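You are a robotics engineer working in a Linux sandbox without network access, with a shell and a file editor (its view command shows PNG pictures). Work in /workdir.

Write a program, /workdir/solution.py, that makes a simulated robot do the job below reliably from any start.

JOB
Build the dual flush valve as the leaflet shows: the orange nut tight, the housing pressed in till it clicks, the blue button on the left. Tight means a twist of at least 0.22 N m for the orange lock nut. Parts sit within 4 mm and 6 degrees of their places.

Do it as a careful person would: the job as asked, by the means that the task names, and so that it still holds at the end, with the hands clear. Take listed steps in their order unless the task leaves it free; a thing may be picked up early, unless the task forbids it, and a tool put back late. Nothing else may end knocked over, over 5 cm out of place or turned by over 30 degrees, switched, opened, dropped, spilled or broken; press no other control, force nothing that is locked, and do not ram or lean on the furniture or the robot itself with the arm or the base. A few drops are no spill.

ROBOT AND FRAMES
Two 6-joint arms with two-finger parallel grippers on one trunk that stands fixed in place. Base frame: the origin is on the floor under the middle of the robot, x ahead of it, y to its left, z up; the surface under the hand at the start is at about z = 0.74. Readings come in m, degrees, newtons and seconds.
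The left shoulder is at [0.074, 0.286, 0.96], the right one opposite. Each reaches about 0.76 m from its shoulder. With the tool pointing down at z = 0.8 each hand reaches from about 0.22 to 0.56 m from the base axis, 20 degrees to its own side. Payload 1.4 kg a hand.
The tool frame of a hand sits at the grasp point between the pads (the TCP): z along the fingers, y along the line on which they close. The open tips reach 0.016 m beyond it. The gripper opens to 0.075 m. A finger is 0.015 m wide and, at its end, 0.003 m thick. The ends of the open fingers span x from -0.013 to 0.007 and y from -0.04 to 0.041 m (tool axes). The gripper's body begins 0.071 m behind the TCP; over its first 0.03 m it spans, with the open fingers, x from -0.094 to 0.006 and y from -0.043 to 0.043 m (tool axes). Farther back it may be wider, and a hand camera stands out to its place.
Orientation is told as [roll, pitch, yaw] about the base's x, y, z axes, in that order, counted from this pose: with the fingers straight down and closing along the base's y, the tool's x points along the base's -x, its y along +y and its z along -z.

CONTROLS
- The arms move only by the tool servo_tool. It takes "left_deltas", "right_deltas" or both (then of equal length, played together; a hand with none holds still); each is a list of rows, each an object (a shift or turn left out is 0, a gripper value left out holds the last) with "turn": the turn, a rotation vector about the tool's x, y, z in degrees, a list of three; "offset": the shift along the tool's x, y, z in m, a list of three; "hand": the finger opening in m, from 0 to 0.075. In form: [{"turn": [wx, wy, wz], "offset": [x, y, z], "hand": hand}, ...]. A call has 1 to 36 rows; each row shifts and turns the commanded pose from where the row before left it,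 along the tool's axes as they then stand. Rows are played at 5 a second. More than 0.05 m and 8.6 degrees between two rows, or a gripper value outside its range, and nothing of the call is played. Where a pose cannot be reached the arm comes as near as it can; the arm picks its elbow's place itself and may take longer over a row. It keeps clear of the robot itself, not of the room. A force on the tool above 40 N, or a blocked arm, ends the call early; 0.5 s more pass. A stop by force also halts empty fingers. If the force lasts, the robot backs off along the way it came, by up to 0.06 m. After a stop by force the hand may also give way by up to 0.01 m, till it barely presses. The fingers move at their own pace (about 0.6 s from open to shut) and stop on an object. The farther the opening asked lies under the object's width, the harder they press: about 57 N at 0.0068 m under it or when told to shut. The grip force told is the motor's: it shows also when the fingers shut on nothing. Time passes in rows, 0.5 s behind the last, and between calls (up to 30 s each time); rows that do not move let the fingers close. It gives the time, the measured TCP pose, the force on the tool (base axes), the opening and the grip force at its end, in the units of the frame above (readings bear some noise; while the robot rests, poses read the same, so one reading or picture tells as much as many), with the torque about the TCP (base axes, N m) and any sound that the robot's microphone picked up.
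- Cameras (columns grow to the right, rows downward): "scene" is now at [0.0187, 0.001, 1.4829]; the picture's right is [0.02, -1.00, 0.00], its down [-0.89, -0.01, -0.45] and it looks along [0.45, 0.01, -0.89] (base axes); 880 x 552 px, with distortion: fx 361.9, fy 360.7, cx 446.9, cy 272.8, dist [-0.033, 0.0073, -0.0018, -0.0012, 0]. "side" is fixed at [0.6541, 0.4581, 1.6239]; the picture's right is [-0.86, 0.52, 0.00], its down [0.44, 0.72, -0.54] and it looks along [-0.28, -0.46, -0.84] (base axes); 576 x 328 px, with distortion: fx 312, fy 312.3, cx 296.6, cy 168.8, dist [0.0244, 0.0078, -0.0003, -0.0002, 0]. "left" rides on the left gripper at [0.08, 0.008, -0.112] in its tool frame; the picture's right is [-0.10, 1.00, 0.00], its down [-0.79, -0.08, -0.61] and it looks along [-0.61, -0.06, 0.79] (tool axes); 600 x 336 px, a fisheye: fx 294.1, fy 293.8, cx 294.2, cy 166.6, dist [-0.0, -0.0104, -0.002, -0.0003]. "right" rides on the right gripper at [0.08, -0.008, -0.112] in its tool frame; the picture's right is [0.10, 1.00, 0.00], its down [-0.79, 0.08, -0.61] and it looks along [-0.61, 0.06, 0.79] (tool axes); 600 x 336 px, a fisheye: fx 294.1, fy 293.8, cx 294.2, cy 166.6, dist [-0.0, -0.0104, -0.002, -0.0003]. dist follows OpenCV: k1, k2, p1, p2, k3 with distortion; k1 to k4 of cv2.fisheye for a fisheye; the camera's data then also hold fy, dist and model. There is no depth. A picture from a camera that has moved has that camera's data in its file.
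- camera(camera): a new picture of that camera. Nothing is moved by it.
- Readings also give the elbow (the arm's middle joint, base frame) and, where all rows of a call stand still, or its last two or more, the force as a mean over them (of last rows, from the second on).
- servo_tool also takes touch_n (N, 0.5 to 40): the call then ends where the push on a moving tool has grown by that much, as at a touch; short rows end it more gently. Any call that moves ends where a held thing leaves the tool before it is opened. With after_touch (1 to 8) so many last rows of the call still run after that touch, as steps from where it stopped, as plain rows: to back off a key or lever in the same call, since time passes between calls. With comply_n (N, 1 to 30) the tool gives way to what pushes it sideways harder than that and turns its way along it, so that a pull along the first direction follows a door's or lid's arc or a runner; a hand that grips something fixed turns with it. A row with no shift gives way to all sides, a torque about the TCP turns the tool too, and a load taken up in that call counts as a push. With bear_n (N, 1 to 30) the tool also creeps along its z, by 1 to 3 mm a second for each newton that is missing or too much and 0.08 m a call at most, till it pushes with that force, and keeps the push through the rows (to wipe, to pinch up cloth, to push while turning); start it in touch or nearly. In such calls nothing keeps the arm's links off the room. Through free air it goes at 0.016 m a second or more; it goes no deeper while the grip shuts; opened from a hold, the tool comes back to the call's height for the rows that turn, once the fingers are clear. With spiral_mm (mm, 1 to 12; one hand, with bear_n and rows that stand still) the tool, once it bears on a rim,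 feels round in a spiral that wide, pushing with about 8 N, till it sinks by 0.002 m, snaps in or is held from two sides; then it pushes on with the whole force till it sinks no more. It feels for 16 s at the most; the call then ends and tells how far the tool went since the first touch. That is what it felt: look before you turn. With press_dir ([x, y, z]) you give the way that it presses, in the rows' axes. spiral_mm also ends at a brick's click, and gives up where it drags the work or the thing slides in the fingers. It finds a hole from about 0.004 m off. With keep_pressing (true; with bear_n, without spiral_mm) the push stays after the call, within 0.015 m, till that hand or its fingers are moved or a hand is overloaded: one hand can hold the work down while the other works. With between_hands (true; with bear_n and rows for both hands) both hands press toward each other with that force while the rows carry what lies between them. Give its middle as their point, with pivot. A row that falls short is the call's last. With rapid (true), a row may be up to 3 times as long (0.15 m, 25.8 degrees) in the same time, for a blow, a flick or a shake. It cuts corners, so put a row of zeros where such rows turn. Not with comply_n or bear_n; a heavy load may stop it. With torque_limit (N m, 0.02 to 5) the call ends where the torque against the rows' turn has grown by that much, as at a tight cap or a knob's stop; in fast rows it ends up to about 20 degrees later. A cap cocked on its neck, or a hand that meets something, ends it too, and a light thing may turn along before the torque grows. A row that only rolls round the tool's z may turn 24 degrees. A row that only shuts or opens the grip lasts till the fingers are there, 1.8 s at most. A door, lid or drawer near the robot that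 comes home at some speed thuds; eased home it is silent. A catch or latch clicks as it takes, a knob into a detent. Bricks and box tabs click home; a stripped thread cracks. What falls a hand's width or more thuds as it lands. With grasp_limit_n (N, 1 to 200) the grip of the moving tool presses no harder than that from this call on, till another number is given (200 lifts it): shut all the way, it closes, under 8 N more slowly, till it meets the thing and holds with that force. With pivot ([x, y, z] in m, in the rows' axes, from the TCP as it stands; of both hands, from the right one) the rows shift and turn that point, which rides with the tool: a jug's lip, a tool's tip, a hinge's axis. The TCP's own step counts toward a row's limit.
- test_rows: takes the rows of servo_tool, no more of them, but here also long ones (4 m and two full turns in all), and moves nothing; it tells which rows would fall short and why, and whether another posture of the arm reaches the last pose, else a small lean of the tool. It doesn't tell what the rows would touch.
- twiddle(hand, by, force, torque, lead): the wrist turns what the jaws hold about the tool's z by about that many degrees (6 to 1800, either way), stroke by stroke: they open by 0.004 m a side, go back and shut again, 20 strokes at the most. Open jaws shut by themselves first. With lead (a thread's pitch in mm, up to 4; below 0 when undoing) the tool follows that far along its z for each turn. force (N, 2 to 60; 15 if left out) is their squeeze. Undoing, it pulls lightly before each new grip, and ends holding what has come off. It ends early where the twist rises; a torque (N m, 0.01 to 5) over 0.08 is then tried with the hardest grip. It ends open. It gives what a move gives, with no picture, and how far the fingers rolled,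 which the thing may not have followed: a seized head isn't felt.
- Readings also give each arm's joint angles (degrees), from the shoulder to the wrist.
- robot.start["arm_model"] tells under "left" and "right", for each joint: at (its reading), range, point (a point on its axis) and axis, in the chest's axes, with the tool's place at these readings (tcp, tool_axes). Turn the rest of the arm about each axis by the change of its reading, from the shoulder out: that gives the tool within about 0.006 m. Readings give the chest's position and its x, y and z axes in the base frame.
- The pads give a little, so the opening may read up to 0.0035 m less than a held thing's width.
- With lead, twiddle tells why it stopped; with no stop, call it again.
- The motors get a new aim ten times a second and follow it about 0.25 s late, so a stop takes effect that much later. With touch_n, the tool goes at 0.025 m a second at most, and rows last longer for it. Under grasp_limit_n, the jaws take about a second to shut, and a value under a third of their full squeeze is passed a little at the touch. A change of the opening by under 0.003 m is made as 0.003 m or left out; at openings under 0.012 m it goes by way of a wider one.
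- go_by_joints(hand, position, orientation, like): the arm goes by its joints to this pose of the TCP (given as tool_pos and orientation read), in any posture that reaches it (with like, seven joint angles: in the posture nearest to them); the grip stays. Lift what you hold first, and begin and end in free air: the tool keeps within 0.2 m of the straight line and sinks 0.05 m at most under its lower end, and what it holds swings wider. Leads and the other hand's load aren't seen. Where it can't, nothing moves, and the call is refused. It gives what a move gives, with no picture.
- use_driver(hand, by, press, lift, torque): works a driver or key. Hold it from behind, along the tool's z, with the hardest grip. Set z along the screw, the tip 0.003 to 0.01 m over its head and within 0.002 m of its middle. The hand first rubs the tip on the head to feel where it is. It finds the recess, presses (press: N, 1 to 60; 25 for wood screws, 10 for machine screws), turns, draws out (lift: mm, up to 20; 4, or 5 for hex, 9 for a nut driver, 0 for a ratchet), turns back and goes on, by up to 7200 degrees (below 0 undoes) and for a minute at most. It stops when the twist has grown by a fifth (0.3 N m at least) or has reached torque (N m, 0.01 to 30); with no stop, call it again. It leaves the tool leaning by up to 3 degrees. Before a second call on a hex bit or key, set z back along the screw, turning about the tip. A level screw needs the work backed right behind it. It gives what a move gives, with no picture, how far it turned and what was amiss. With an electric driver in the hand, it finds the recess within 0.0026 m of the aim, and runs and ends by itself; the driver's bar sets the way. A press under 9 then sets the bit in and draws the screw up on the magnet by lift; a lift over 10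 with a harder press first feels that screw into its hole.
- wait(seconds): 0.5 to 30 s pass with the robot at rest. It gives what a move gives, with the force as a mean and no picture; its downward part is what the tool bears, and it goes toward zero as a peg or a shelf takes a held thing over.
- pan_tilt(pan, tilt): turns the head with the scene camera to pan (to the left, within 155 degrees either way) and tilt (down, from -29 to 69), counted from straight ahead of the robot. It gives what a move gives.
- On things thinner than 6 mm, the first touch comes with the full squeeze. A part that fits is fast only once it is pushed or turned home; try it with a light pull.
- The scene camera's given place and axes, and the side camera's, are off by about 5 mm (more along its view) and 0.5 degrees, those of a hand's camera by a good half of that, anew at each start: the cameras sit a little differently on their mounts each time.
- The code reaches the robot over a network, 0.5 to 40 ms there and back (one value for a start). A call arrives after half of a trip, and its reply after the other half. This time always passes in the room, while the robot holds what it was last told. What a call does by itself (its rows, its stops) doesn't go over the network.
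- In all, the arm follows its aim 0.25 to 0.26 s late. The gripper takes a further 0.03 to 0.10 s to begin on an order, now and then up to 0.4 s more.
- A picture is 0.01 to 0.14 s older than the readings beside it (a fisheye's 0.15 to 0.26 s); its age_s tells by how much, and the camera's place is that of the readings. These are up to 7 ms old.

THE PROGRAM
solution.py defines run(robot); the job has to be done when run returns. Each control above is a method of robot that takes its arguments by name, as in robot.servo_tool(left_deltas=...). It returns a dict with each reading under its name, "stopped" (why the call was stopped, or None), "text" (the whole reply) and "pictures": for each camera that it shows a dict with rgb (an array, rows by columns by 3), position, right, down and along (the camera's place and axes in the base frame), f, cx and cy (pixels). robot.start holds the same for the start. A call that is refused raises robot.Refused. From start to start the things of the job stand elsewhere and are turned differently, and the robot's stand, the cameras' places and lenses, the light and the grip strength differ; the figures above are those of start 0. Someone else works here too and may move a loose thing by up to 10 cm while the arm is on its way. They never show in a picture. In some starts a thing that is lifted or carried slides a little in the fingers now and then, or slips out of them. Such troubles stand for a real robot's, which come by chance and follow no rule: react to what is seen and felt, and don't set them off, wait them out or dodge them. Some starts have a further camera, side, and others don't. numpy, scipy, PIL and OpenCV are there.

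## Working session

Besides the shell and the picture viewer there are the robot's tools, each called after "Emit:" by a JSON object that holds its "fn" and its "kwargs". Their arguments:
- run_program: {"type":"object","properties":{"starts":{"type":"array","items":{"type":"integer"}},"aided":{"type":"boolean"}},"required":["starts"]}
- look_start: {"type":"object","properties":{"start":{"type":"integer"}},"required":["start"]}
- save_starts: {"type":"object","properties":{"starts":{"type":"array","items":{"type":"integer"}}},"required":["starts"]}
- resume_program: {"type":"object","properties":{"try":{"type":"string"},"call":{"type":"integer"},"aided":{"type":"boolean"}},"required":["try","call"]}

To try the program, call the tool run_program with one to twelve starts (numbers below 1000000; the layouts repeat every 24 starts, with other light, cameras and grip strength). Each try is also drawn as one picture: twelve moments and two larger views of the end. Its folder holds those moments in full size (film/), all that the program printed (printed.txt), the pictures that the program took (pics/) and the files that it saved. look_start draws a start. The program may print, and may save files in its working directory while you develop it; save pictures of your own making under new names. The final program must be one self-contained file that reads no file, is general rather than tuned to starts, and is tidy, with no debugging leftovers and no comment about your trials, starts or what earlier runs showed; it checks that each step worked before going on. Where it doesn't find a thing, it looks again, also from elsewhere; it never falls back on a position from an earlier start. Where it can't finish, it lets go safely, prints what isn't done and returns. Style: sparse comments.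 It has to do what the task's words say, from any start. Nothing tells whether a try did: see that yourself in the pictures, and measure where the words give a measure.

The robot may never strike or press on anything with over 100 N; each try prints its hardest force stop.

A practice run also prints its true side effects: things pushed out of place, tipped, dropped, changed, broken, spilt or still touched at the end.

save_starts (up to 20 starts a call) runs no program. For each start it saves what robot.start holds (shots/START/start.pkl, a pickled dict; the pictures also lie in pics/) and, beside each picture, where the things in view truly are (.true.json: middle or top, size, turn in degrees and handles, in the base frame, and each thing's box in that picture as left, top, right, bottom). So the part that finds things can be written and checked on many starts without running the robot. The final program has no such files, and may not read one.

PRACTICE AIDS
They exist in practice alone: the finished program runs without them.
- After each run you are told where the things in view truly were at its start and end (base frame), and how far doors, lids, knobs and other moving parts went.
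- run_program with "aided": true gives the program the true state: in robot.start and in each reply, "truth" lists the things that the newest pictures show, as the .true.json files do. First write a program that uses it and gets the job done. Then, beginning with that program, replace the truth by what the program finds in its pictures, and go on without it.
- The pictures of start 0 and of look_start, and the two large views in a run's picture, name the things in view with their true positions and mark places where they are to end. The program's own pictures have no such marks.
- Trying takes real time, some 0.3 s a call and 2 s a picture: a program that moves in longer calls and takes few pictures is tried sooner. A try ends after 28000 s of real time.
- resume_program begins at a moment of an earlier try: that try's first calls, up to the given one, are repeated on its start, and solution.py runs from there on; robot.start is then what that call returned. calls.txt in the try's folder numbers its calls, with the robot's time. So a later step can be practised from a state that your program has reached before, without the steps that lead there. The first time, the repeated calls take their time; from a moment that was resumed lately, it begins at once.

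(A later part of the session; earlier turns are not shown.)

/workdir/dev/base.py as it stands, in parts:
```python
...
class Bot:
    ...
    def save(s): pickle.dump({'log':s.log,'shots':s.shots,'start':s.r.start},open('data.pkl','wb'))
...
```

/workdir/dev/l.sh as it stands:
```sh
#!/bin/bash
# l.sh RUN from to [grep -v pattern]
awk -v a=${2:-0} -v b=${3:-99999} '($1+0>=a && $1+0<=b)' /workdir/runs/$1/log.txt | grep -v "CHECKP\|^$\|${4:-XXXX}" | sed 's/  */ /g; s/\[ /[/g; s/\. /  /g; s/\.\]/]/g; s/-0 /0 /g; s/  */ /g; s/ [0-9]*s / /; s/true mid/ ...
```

```bash
cd /workdir; W=170 dev/l.sh 024_start80 361 500 " fit \|glide" | grep -v "true mid\|T \[" | head -40; W=170 dev/l.sh 024_start80 361 500 | grep "blue button.*T" | head; for s in 78 93 81 82 86 88 91; do echo == $s; grep "drop lean\|FUMBLE\|SET_ASIDE\|PICK\|TROUBLE" runs/024_start$s/log.txt | cut -c12-42 | tr '\n' ';' | sed 's/  */ /g; s/\[\[[^;]*//g'; echo; done
```

```text
 361 drop lean 31
 362 fingers left 75.0 -> 74.9 0.1
 362 LOSE blue button
 363 INSTALL blue button 
 363 SURVEY
 405 search blue button 0 0.15 [-74 -65 20] 0.05 [-98 -71 21] 5s
 405 search blue button 90 0.55 [-74 -51 11] 0.54 [-74 -51 11] 9s
 405 search blue button 180 0.22 [-74 -64 25] 0.10 [-88 -62 24] 4s
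 405 search green button 0 0.11 [80 -101 22] 0.02 [-28 182 23] 2s
 405 search green button 90 0.04 [-24 183 10] 0.03 [2 180 11] 4s
 405 search green button 180 0.10 [105 -100 25] 0.07 [-16 180 24] 2s
 405 green button None
 405 REPAIR 
 405 FETCH blue button
 405 LOSE blue button
 405 TROUBLE there is no way to grip it
 405 RECOVER blue button 
 405 INSTALL blue button 
 405 SURVEY
 447 search blue button 0 0.16 [-73 -75 18] 0.02 [-136 99 25] 2s
 447 search blue button 90 0.55 [-75 -51 12] 0.55 [-75 -51 12] 3s
 447 search blue button 180 0.32 [-74 -64 25] 0.02 [-128 80 25] 1s
 447 search green button 0 0.57 [84 -98 24] 0.10 [70 -99 23] 2s
 447 REPAIR 
 447 INSPECT bridge with housing
 451 RECONSIDER bridge with housing 0.52 False
 451 FETCH blue button
 451 LOSE blue button
 451 TROUBLE there is no way to grip it
 451 RECOVER blue button 
 451 INSTALL blue button 
 451 SURVEY
 494 search blue button 0 0.11 [-74 -66 19] 0.08 [-74 -44 23] 1s
 494 search blue button 90 0.52 [-75 -51 12] 0.52 [-75 -51 12] 2s
 494 search blue button 180 0.22 [-73 -65 25] 0.06 [-70 -59 35] 2s
 494 REPAIR 
 494 INSPECT bridge with housing
 498 FETCH blue button
 498 PICK blue button left [[0.34 0 0.78] az -92 t -16] 0.0230
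 405 blue button [-75.2 -27.5 10.6 3 -57.2 -86.9] T [-74 -51 11] tilt 90 yaw 4.0 err [0.1 -0.3 0.2]
 447 blue button [-76.2 -27.6 11.5 4.2 -57.1 -86.3] T [-74 -51 11] tilt 90 yaw 4.0 err [-0.4 -0.4 0.8]
 494 blue button [-76 -27.6 12.3 3.5 -57.2 -84.5] T [-74 -51 11] tilt 90 yaw 4.0 err [-0.5 -0.5 1.1]
== 78
FUMBLE red seal 45;PICK red seal left ; drop lean 42;PICK red seal left ;FUMBLE overflow tube 40;PICK overflow tube left ; drop lean 41;PICK overflow tube left ;FUMBLE left leg aside;PICK left leg right ;SET_ASIDE left leg;PICK left leg right ;TROUBLE it is not where it was;PICK left leg left ;
== 93
FUMBLE red seal 45;PICK red seal right ; drop lean 43;PICK red seal right ;FUMBLE overflow tube 40;PICK overflow tube right ; drop lean 21;PICK overflow tube left ;FUMBLE left leg aside;PICK left leg right ;SET_ASIDE left leg;PICK left leg right ;
== 81
PICK left leg right ;PICK right leg right ;PICK bridge right ;TROUBLE its guides are not in p;SET_ASIDE bridge;PICK bridge right ;PICK button housing right ;FUMBLE blue button 60;PICK blue button right ; drop lean 52;PICK blue button right ;PICK green button right ;
== 82
PICK left leg right ;PICK right leg right ;PICK bridge right ;FUMBLE button housing 40;PICK button housing left ; drop lean 39;PICK button housing right ;FUMBLE blue button aside;PICK blue button left ;SET_ASIDE blue button;PICK blue button left ;
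== 86
PICK left leg right ;PICK right leg right ;PICK bridge right ;PICK button housing right ;FUMBLE blue button 60;PICK blue button right ; drop lean 36;PICK blue button right ;TROUBLE the way is out of reach;PICK bridge with housing left [;PICK green button right ;
== 88
PICK left leg right ;PICK right leg right ;PICK bridge right ;TROUBLE its guides are not in p;SET_ASIDE bridge;TROUBLE there is no place to pu;SET_ASIDE bridge;TROUBLE there is no place to pu;SET_ASIDE bridge;TROUBLE there is no place to pu;PICK button housing right ;FUMBLE blue button 60;PICK blue button right ; drop lean 32;PICK blue button left ;TROUBLE it cannot be set in as ;SET_ASIDE blue button;PICK blue button right ;PICK green button right ;
== 91
PICK left leg right ;PICK right leg right ;PICK bridge left ;FUMBLE button housing 40;PICK button housing left ; drop lean 34;PICK button housing left ;FUMBLE blue button aside;PICK blue button right ;SET_ASIDE blue button;PICK blue button right ;
```

```bash
cd /workdir; n=$(grep "PICK green button" runs/024_start86/log.txt | awk '{print $1}'); W=150 dev/l.sh 024_start86 $((n+12)) 600 " fit \|RECONS.*False" | head -60; n=$(grep "TROUBLE the way" runs/024_start86/log.txt | awk '{print $1}');  W=150 dev/l.sh 024_start86 $((n-14)) $((n+6)) " fit \|RECONS.*False" | head -34
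```

```text
 448 green button 78/0.74/0.58 [108.3 -183.5 104 1.8 -1.3 16 ] T [109 -184 127] tilt 2 yaw 106.0 err [0 -0.1 0.9]
 448 INSERT green button
 448 PRESENT green button
 449 OBSERVE green button 
 451 THREAD green button 0.1560 0.1490
 451 ALIGN green button 0.1560
 453 green button 147/0.59/0.40 [2.6 -14.7 188.4 -0.2 -0.2 89.7] T [2 -15 212] tilt 0 yaw 180.0 err [0.5 0.3 0.3]
 453 bridge with housing 475/0.51/0.45 [0.5 0.4 140.6 0.1 0 179.8] T [1 0 156] tilt 0 yaw -90.0 err [-0.5 0.4 -1.9]
 454 g [-0.5 0.9 -1.8 0.1 0.2 0 ] [0.2 -12.6 173.2 0.2 -0.1 89.8] F [4.4 2.3 1.3]
 456 green button 145/0.64/0.49 [0.3 -12.3 172 0.2 -0.5 89.9] T [1 -13 196] tilt 0 yaw 180.0 err [-0.6 0.5 -0.1]
 456 bridge with housing 462/0.54/0.49 [0.2 0.5 140.6 0.1 0 179.9] T [1 0 156] tilt 0 yaw -90.0 err [-0.8 0.5 -1.9]
 457 g [0.6 -0.9 -1.4 -0.1 0 -0.2] [1.2 -14.2 160.6 0 0.1 89.7] F [8.4 5.1 2.5]
 458 settle 1 0.6 [0 -0.3 -0.4 0 0.1 -0.2]
 460 green button 137/0.63/0.50 [0.6 -14.1 160.4 0 0 89.5] T [1 -14 184] tilt 1 yaw 180.0 err [-0.4 -0.1 0.3]
 460 bridge with housing 453/0.53/0.50 [0.2 0.3 140.6 0 0 -179.9] T [1 0 156] tilt 0 yaw -90.0 err [-0.8 0.3 -1.9]
 460 aligned [0.4 -0.2 4.4 0 0 -0.5]
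 460 PLUNGE green button 0.1560
 461 plunged [-0.1 -14.2 152.3 0.8 0.5 89.7] F [-4.4 -4 -0.9]
 461 DRIVE green button 0.1490 
 462 g [0.4 -0.1 -1.5 -0.4 0.4 0.2] [0.5 -14.1 147.4 0.4 0.4 90.2] F [8.5 5.4 1.5] push 0
 465 green button 102/0.57/0.41 [-0.7 -14.8 146.1 1.1 0.9 90.3] T [0 -14 170] tilt 1 yaw -180.0 err [-0.2 -0.4 0 ]
 465 bridge with housing 386/0.54/0.47 [0.5 0.1 140.6 0.1 0 -179.9] T [1 0 156] tilt 0 yaw -90.0 err [-0.5 0.1 -1.9]
 465 THREAD green button 0.1420 0.1380
 465 ALIGN green button 0.1420
 467 green button 102/0.55/0.41 [-0.9 -14.8 146.4 1.3 0.9 90.6] T [0 -14 170] tilt 1 yaw -180.0 err [-0.3 -0.4 0.3]
 467 bridge with housing 389/0.54/0.49 [0.4 0.1 140.6 0.1 0 -179.9] T [1 0 156] tilt 0 yaw -90.0 err [-0.6 0.1 -1.9]
 468 settle 1 0.8 [0.4 0 0.4 -0.8 0.4 2.5]
 470 green button 107/0.53/0.38 [1 -14.4 146.9 0.2 1.2 92.6] T [2 -13 170] tilt 1 yaw -178.0 err [-0.9 -0.8 0.8]
 470 bridge with housing 391/0.51/0.44 [0.8 0.2 140.6 0.1 0 -179.8] T [1 0 156] tilt 0 yaw -90.0 err [-0.2 0.2 -1.9]
 471 settle 1 0.8 [0.2 0 0.6 -1.1 0.3 2.4]
 473 green button 106/0.53/0.40 [1.1 -14.3 147 -0.1 1.2 92.6] T [2 -13 170] tilt 1 yaw -178.0 err [-0.9 -0.8 0.9]
 473 bridge with housing 391/0.52/0.45 [0.7 0.3 140.6 0.1 0 -179.8] T [1 0 156] tilt 0 yaw -90.0 err [-0.3 0.3 -1.9]
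 475 settle 2 0.8 [0.1 0.2 0.7 -1 0.2 2.3]
 477 green button 107/0.52/0.37 [0.6 -13.6 147.3 -0.1 0.9 92.3] T [1 -13 170] tilt 1 yaw -178.0 err [-0.4 -0.3 1.2]
 477 bridge with housing 395/0.52/0.48 [0.4 0.3 140.6 0.1 0 -179.8] T [1 1 156] tilt 0 yaw -90.0 err [-0.6 -0.7 -1.9]
 477 aligned [0.6 0.5 5.3 -0.9 -0.1 2.1]
 477 PLUNGE green button 0.1420
 479 plunged [-0.4 -16 136.3 0.9 2 92 ] F [-4.3 -4.3 -0.2]
 479 DRIVE green button 0.1380 
 482 green button 60/0.60/0.33 [-0.4 -15 136.5 0.8 1.2 91.7] T [0 -14 160] tilt 2 yaw -178.0 err [-0.1 -0.5 0.3]
 482 bridge with housing 339/0.55/0.45 [0.3 0.1 140.6 -0.1 0 -179.5] T [0 0 156] tilt 2 yaw -90.0 err [0.2 0.1 -2 ]
 482 RELEASE green button
 482 LET_GO green button bridge with housing 0.0610
 483 fingers right 41.0 -> 41.6 0.0
 484 g [-0.6 -0.1 -1.8 -0.2 0.1 -0.1] F [-9.2 -5.9 -4.9]
 486 RECONSIDER bridge with housing 0.11 True
 486 bridge with housing 480/0.52/0.44 [-8.5 0.5 140.7 -2.2 -0.1 -179.2] T [-8 0 156] tilt 4 yaw -90.0 err [-1.1 0.5 -1.9]
 486 green button 113/0.64/0.64 [-8 -13.6 130.2 -2.4 -0.3 90.8] T [-8 -14 154] tilt 4 yaw -179.0 err [-1 0.3 0.1]
 486 DONE green button [-8 -13.6 130.1 -2.4 -0.3 90.8] off 0.3 T [-8 -14 154] tilt 4 yaw -179.0 err [-1 0.3 0 ] cpu 234 real 1943
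 486 WITHDRAW
 489 END real 1954s cpu 235
 397 settle 6 2.8 [-0.4 -1.4 -4.5 -2 3 -5.8]
 399 blue button 50/0.45/0.25 [0.7 14.3 142.2 1.9 1.7 -10.8] T [5 13 171] tilt 16 yaw 180.0 err [-3.5 2.1 -4.9]
 399 bridge with housing 385/0.45/0.30 [9.8 -4.6 140 -3.5 0.7 174.2] T [6 -6 156] tilt 5 yaw -97.0 err [3 1.5 -2.6]
 405 settle 6 2.6 [-0.7 -0.7 -4.2 -2.3 1.9 -5.3]
 405 aligned [-0.4 0 0.8 -2.3 1.9 -5.3]
 405 PLUNGE blue button 0.1420
 407 plunged [-0.1 14.5 141.5 1.9 2.2 -11.1] F [2 1.3 22.9]
 407 DRIVE blue button 0.1380 
 407 TROUBLE the way is out of reach
 407 RECOVER blue button 
 407 RELEASE blue button
 407 LET_GO blue button bridge with housing 0.0610
 408 fingers right 30.0 -> 29.0 0.1
 409 g [-0.1 -2.9 -5 -0.4 0.4 -0.7] F [-0.5 0 -4.8]
 411 RECONSIDER bridge with housing 0.35 True
 411 bridge with housing 323/0.53/0.43 [6.2 -0.4 140.5 1.1 -0.5 175.6] T [6 -1 156] tilt 2 yaw -96.0 err [0.4 0.5 -2.1]
 411 blue button 80/0.51/0.46 [7 13.8 129.9 1 -0.5 -4.4] T [7 12 154] tilt 2 yaw 175.0 err [0.4 1.6 -0.2]
 411 INSTALL blue button 
 411 DONE blue button [7 13.8 130 1 -0.5 -4.4] off 0.2 T [7 12 154] tilt 2 yaw 175.0 err [0.4 1.6 -0.1] cpu 206 real 1705
 411 INSTALL green button 
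 411 REPAIR 
 411 INSTALL bridge with housing 
 411 FETCH bridge with housing
 411 PICK bridge with housing left [[0.41 0.03 0.92] az -5 t 19] 0.0600
```

```bash
cd /workdir; python - <<'EOF'
from PIL import Image
import numpy as np
ims=[np.array(Image.open(f)) for f in ('runs/024_start80/o0128.jpg','runs/024_start81/o0126.jpg')]
w=max(i.shape[1] for i in ims)
Image.fromarray(np.vstack([np.pad(i,((0,0),(0,w-i.shape[1]),(0,0))) for i in ims])).save('/tmp/v.png')
EOF
```

```text
(no output)
```

View /tmp/v.png

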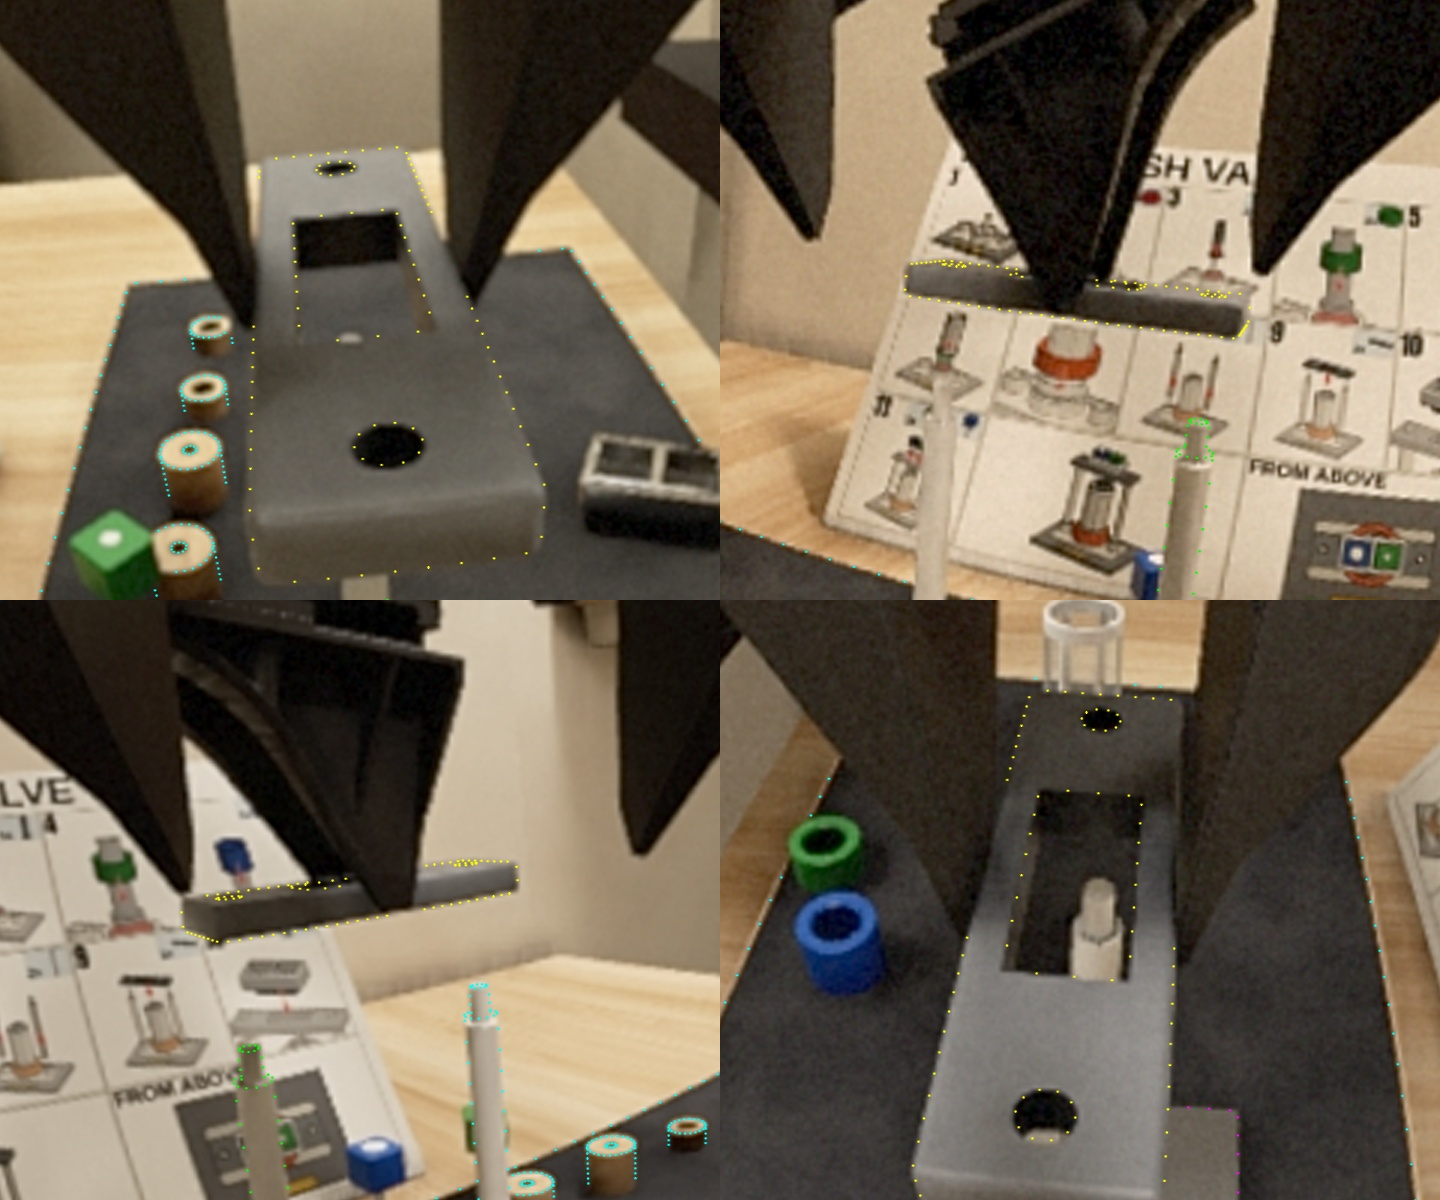

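```bash
cd /workdir; wc -l src/*.py; ls runs | tail -30
```

```text
   138 src/a_geom.py
   322 src/b_vision.py
   130 src/c_shapes.py
   227 src/d_arm.py
   326 src/e_scene.py
   199 src/f_find.py
   224 src/g_plan.py
   214 src/h_eyes.py
   307 src/i_job.py
   186 src/j_run.py
  2273 total
022_start29
022_start31
022_start37
022_start41
022_start42
022_start43
022_start44
022_start47
023_start51
023_start52
023_start53
023_start54
023_start55
023_start56
023_start58
023_start59
023_start61
023_start65
023_start66
023_start68
024_start78
024_start80
024_start81
024_start82
024_start86
024_start87
024_start88
024_start91
024_start93
024_start94
```

```bash
cd /workdir; cat src/i_job.py
```

```text
# ---------------------------------------------------------------- setting parts

LIGHT_PUSH, FAINT_PUSH = 6, 3
RETRIES = np.array([(0, 0, 0), (0, 0, 0), (1, 0.6, 0), (-1, 0.6, 0), (0, -1.15, 0),
                    (0, 0, 0), (-1, -0.6, 0), (1, -0.6, 0), (0, 1.15, 0)])


class Fitter(Eyes):
    """Takes parts and puts them in their places."""

    def lose(self, part):
        if part.parent in self.arms:
            part.parent.held = None
        if part.parent is self.scene.board:
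            part.barren.append(apply(part.local, part.shape.middle))
        else:
            part.fell = True
        if part.pressed:
            part.attach(self.scene.outlet, part.pose)
        else:
            for other in [other for other in self.parts if part in (other, other.parent)]:
                other.parent = None

    def fetch(self, part):
        scene = self.scene
        plan = plan_setting(scene, part) or plan_setting(scene, part, 1.0)
        if not plan and scene.threaded(part):
            plan = plan_grasp(scene, part, [part.pose], 10 * MM, 0.6)
        plan = plan or plan_grasp(scene, part, list(berths(scene, part)), HOVER, 1.0, True)
        plan = plan or plan_grasp(scene, part, [part.pose], HOVER, 0.8, True)
        if not plan:
            self.lose(part)
            raise Trouble("there is no way to grip it")
        self.pick(part, *plan)

    def pick(self, part, arm, tool, width):
        part.tried.append((arm, tool))
        hold, lift = inv(part.pose) @ tool, arm.headroom(tool, 110 * MM)
        low = min(apply(part.pose, part.shape.skin)[:, 2].max() - (tool @ CONTACT)[2, 3] + 23 * MM, 55 * MM)
        first = next((h for h in np.arange(lift, low, -20 * MM) if in_view(part, raised(tool, h) @ arm.mount)), low)
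        arm.opening, arm.clicked = min(width + TAKE_GAP, OPEN), False
        self.go(arm, raised(tool, lift))
        if first < lift:
            arm.glide(raised(tool, first), HERE)
        for shift, height in ((2.5, low), (1.3, 1.5 * MM), (1.3, None)):
            if self.look([arm], {part: lying_spread(part, shift)}, [part]):
                self.lose(part)
                raise Trouble("it is not where it was")
            tool = steady(part, hold, tool)
            if height:
                arm.glide(raised(tool, height), HERE)
        arm.settle(tool @ CONTACT, CONTACT, within(1.2, 1.0, 2.5, 8 if part.symmetry == ROUND else 2.5), 10)
        arm.set_fingers(0, 8, grasp_limit_n=part.squeeze)
        if not 0.6 * width < arm.width < width + (1.5 if part.soft else 3) * MM:
            self.lose(part)
            raise Trouble("the fingers missed it")
        arm.held = part
        part.attach(arm, part.pose)
        part.local[1, 3] -= (part.local @ pose((hold @ CONTACT)[:3, 3]))[1, 3]
        if not self.scene.threaded(part):
            arm.rise(lift)
        self.watch(part, [arm], True)

    def watch(self, part, arms, doubt=False):
        """Looks at a held part and, with both cameras, at its guides; gives those that are not seen."""
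        if part.parent.width < 5 * MM:
            raise Trouble("it has slipped out")
        free = {part: held_spread(part), **self.on_seats(part.guides if len(arms) > 1 else ())}
        missing = self.look(arms, free, free if doubt else ())
        if part in missing:
            raise Misfit("it cannot be made out in the fingers")
        return missing

    def observe(self, part, tools):
        """Brings the other hand's camera to where it sees the part meet its guides."""
        scene, arm, observer = self.scene, part.parent, part.parent.other
        place = tools[0] @ part.local
        rim = part.shape.skin[part.shape.skin[:, 2] < 12 * MM]
        points = apply(place, np.vstack([rim, rim - 14 * MM * UP]))
        screens = [(gripper_solid(round(arm.width / MM)), inv(tools[0]))]
        screens += [(p.shape, inv(p.pose)) for p in self.parts if p.parent and p is not part and p not in part.guides]
        own = unit((place[:3, 3] - (tools[0] @ arm.mount)[:3, 3])[:2])

        def cost(eye, azimuth):
            hidden = np.any([s.hides(apply(t, eye), apply(t, points), MM) for s, t in screens], axis=0).mean()
            ray = place[:3, 3] - eye
            return 3 * hidden + 3 * (heading(azimuth)[:2] @ own) ** 2 + 8 * np.linalg.norm(ray) + 2 * (unit(ray)[2] + 0.5) ** 2

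        observer.opening = OPEN
        around, space = Space(scene, observer), Space(scene, observer)
        postures = [arm.q] + [q for q in (arm.solve(tool, 0) for tool in tools) if q is not None]
        around.rival = np.vstack([Space.outline(arm, q, OPEN) for q in postures])
        for distances in ((0.21, 0.25, 0.3), (0.35, 0.42)):
            for q in islice(viewpoint(around, place[:3, 3], distances, (45, 55, 65, 75), cost), 8):
                path = space.route(q)
                if path is not None:
                    return observer.follow(path)
        return self.park(observer)

    def present(self, part):
        """Carries the held part over its guides, and gives the turn about its axis that suits the arm."""
        arm, mouth = part.parent, self.scene.mouth(part)
        if self.scene.threaded(part):
            self.observe(part, [arm.pose, raised(arm.pose, part.bottom - part.level), raised(arm.pose, HOVER)])
            self.watch(part, self.arms, True)
            return inv(mouth) @ part.spun_like(mouth, part.pose)
        depth = part.entry - part.bottom - 1.4 * part.drop
        tool = plan_hold(Space(self.scene, arm, False), part, raised(mouth, -depth), depth + 20 * MM)
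        if tool is None:
            raise Misfit("it cannot be set in as it is held")
        tools = [raised(tool, depth), tool, raised(tool, arm.headroom(tool, depth + HOVER))]
        spin = inv(mouth) @ tools[0] @ part.local
        self.go(arm, tools[2])
        self.observe(part, tools)
        return spin

    def align(self, part, track, gate):
        """Brings the part just over a gate, on the line along which the shoulder alone will lower it."""
        scene, arm, upset = self.scene, part.parent, 0
        weights = within(part.play, 2, 2, yaw_play(part))
        for looks in range(8):
            mouth = scene.mouth(part)
            missing = self.watch(part, self.arms, looks == 0 or upset)
            loose = [guide for guide in part.guides if guide.wobbly and gate == part.entry]
            unfit = any(guide in missing or len(loose) > 1 and not scene.seated(guide) for guide in loose)
            pushed = loose and looks and not upset and np.hypot(*gap(mouth, scene.mouth(part))[:2]) > 4 * MM
            upset = (upset + 1) * bool(unfit or pushed)
            if upset > 2:
                raise Misfit("its guides are not in place")
            if upset:
                arm.rise(gate + 18 * MM - part.level)
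                continue
            down = arm.jacobian(part.local[:3, 3])[:3, 1]
            weights[:2, 2] = -down[:2] / down[2] * weights[0, 0]
            goal = pose(down / down[2] * 5 * MM) @ track(gate)
            above = part.pose[2, 3] - goal[2, 3]
            if lean_of(part.pose) > 14 * DEG:
                raise Trouble("it has turned in the fingers")
            if arm.miss(goal, part.local, weights) < 1 + 0.12 * looks:
                break
            if above > 6 * MM:
                arm.glide(raised(goal, 1 * MM if above < 22 * MM else 14 * MM), part.local)
            if above < 22 * MM:
                arm.settle(goal, part.local, 1.25 * weights, 10 if part.span else 6)

    def plunge(self, part, gate):
        """Lowers the part into a gate by the shoulder alone, so that no other joint jerks."""
        arm = part.parent
        for _ in range(2):
            sink = (part.level - gate + 4 * MM) / -arm.jacobian(part.local[:3, 3])[2, 1]
            if sink > 0.25 * DEG:
                aims = np.tile(arm.aim, (4, 1))
                aims[:, 1] = max(arm.aim[1], arm.q[1] + arm.lags[1, 1]) + np.linspace(0, sink, 4)
                arm.command(aims)

    def drive(self, part, track, floor, hardest):
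        """Slides the part down its track to this height, pushing harder while it sticks."""
        arm, push, gained, aside = part.parent, 0, 0, np.zeros(3)
        for _ in range(30):
            before = part.level
            if before < floor + 0.5 * MM or push > hardest or part.latched:
                break
            if part.joins and push > LIGHT_PUSH:
                aside[:2] = np.clip(aside[:2] + 0.5 * (track(before) - part.pose)[:2, 3], -10 * MM, 10 * MM)
            step = 9 * MM if gained > 0.5 and not part.snug and before > floor + 11 * MM else 3.5 * MM
            arm.glide(pose(aside) @ track(before - step), part.local, 4 * MM, push, rest=2)
            gained = (before - part.level) / step
            push = push + 3 if gained < 0.35 else max(push - 3 * (gained > 0.9 and not part.snug), 0)
        arm.relax()

    def thread(self, part, track, gate, floor):
        """Takes the part through a gate and on toward floor. One that is already guided may fall through by itself."""
        falls = part.drop and gate < part.entry
        for tries, offset in enumerate(RETRIES[:2 if falls else None if part.span else 5] * part.play * MM):
            if tries:
                part.parent.glide(track(gate + 8 * MM), part.local)
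            self.align(part, lambda level: pose(offset) @ track(level), gate)
            self.plunge(part, gate)
            self.drive(part, track, floor, FAINT_PUSH if part.joins else LIGHT_PUSH)
            if part.latched:
                return
            self.watch(part, self.arms, True)
            centred = np.linalg.norm((part.pose - self.scene.mouth(part))[:2, 3]) < 1.3 * MM
            if part.past(gate + 1.7 * MM * (part.snug and centred)):
                return
        if not falls:
            raise Misfit("it does not go in")

    def press(self, part, track):
        """Sends a push fit or a latch home."""
        for hardest, slack in ((30, 0), (30, 1 * MM)) if part.joins else ((18, 1.3 * MM), (30, 3 * MM)):
            self.drive(part, track, part.bottom - 14 * MM, hardest)
            if part.snug and part.level < part.bottom - 3 * MM:
                part.attach(part.parent, raised(part.pose, part.bottom - part.level))
            if not part.latched:
                self.watch(part, self.arms, True)
            if part.latched or -(slack if part.joins else 4 * MM) < part.level - part.bottom < slack:
                part.pressed = True
                return
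        raise Misfit("it does not go home")

    def centre(self, part, track):
        arm, weights = part.parent, within(1, 4, 1.5, 2 * yaw_play(part))
        for _ in range(3):
            goal = track(max(part.level, part.bottom + 0.5 * MM))
            if arm.miss(goal, part.local, weights) > 1:
                arm.glide(goal, part.local)
                arm.settle(goal, part.local, weights, 3)
                self.watch(part, self.arms)

    def insert(self, part):
        def track(level):
            return self.scene.course(part, level) @ spin

        spin = self.present(part)
        for gate, floor in zip(part.gates, np.r_[part.gates[1:] + 7 * MM, part.bottom + part.drop]):
            if not (part.past(gate) or part.latched):
                self.thread(part, track, gate, floor)
            elif part.level > floor + 1.5 * MM and not part.snug:
                self.drive(part, track, floor, LIGHT_PUSH + 3)
        if (part.snug or part.joins) and not part.pressed:
            self.press(part, track)
        if part.joins:
            return self.scene.join(part)
        if not part.drop:
            self.centre(part, track)
        if not self.scene.threaded(part):
            raise Trouble("it has come off its guides")
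        self.release(part)

    def let_go(self, part, parent, lift):
        arm = part.parent
        space, width = Space(self.scene, arm, False), max(arm.width, part.grips[0][1] * MM)
        gaps = [gap for gap in (18 * MM, 12 * MM) if space.clearance(arm.q, width + gap, False) > 2 * MM]
        arm.held = None
        part.attach(parent, part.pose)
        arm.set_fingers(width + max(gaps + [GIVE_GAP]))
        arm.rise(lift)

    def release(self, part):
        """Lets the part go on its guides, and looks how far down it has come to rest."""
        def trial(level):
            part.attach(base, raised(seat, level - part.bottom))
            return trust(scene.fit(pictures, {part: seated_spread(part, 0.7)}), part) + 0.04 * (level == part.bottom), level

        scene, base = self.scene, self.scene.base(part)
        off = np.clip(gap(part.pose, scene.home(part))[:2], -2 * part.sway[0] * MM, 2 * part.sway[0] * MM)
        levels = np.arange(part.bottom, part.bottom + max(part.level - part.bottom + 1.5 * MM, MM), 4 * MM)
        self.let_go(part, base, min(part.entry - part.bottom + HOVER, 100 * MM))
        pictures = self.shoot(self.arms)
        if base in self.parts:
            part.attach(base, scene.home(part))
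            self.digest(pictures, self.on_seats([base]), [base])
        seat = pose((*off * (not part.wobbly and not part.drop), 0)) @ scene.home(part)
        trial(max(map(trial, levels))[1])
        if self.digest(pictures, {part: seated_spread(part, 0.5)}, [part]):
            self.lose(part)
        elif abs(part.pose[2, 3] - seat[2, 3]) < 2.2 * MM:
            part.attach(base, raised(part.pose, seat[2, 3] - part.pose[2, 3]))

    def set_aside(self, part):
        """Puts the held part down on a free spot of the board."""
        scene, arm = self.scene, part.parent
        arm.rise(HOVER)
        space = Space(scene, arm, False)
        tools = (plan_hold(space, part, place, HOVER) for place in berths(scene, part))
        tool = next((tool for tool in tools if tool is not None), None)
        if tool is None:
            tool = anyhow(space, part, free_spots(scene, part))
        place = tool @ part.local
        self.go(arm, raised(tool, HOVER))
        self.look([arm], {part: held_spread(part)}, [part])
        arm.glide(raised(place, 5 * MM), part.local)
        arm.settle(raised(place, 5 * MM), part.local, within(3, 2, 0.8, 5))
        self.drive(part, lambda level: raised(place, level + BOARD_Z - place[2, 3]), place[2, 3] - BOARD_Z - 2 * MM, 0)
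        self.let_go(part, scene.board, 80 * MM)
        part.local = level(part.shape, part.local)
        if lean_of(part.pose) > DEG:
            part.parent, part.fell = None, True


def anyhow(space, part, spots):
    """A plain pose of the tool that lays the part down, as nearly upright or, if tippy, as nearly flat as it can."""
    arm, wanted = space.arm, np.pi / 2 * part.tippy
    tilts = sorted(np.radians(range(-36, 49, 7)), key=lambda tilt: abs(lean_of(attitude(0, tilt) @ part.local[:3, :3]) - wanted))
    for tilt, spot, lift in product(tilts, spots[:25], (0, 5 * MM, 10 * MM)):
        turn = attitude(np.arctan2(spot[1] - 0.3 * SIDE[arm.hand], spot[0]), tilt)
        tool = laid(apply(part.local, part.shape.skin), turn, spot + UP * lift)
        if fits(space, tool, arm.width, min(arm.width + GIVE_GAP, OPEN), HOVER, 1.3) is not None:
            return tool
    raise Trouble("there is no place to put it down")


def in_view(part, camera):
    _, down, ahead = apply(inv(camera) @ part.pose, part.shape.middle)
    return abs(down) < 0.5 * ahead


def yaw_play(part):
    return 20 if part.symmetry == ROUND else np.degrees(part.play * MM / part.shape.skin[:, 1].max()) * 1.2


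def steady(part, hold, tool):
    """The tool's pose for this hold on the part, leaving out any turn of a round part about its axis."""
    if part.symmetry != ROUND:
        return part.pose @ hold
    return part.pose @ upright((0, 0, 0), yaw_of(inv(part.pose) @ tool @ inv(hold))) @ hold
```

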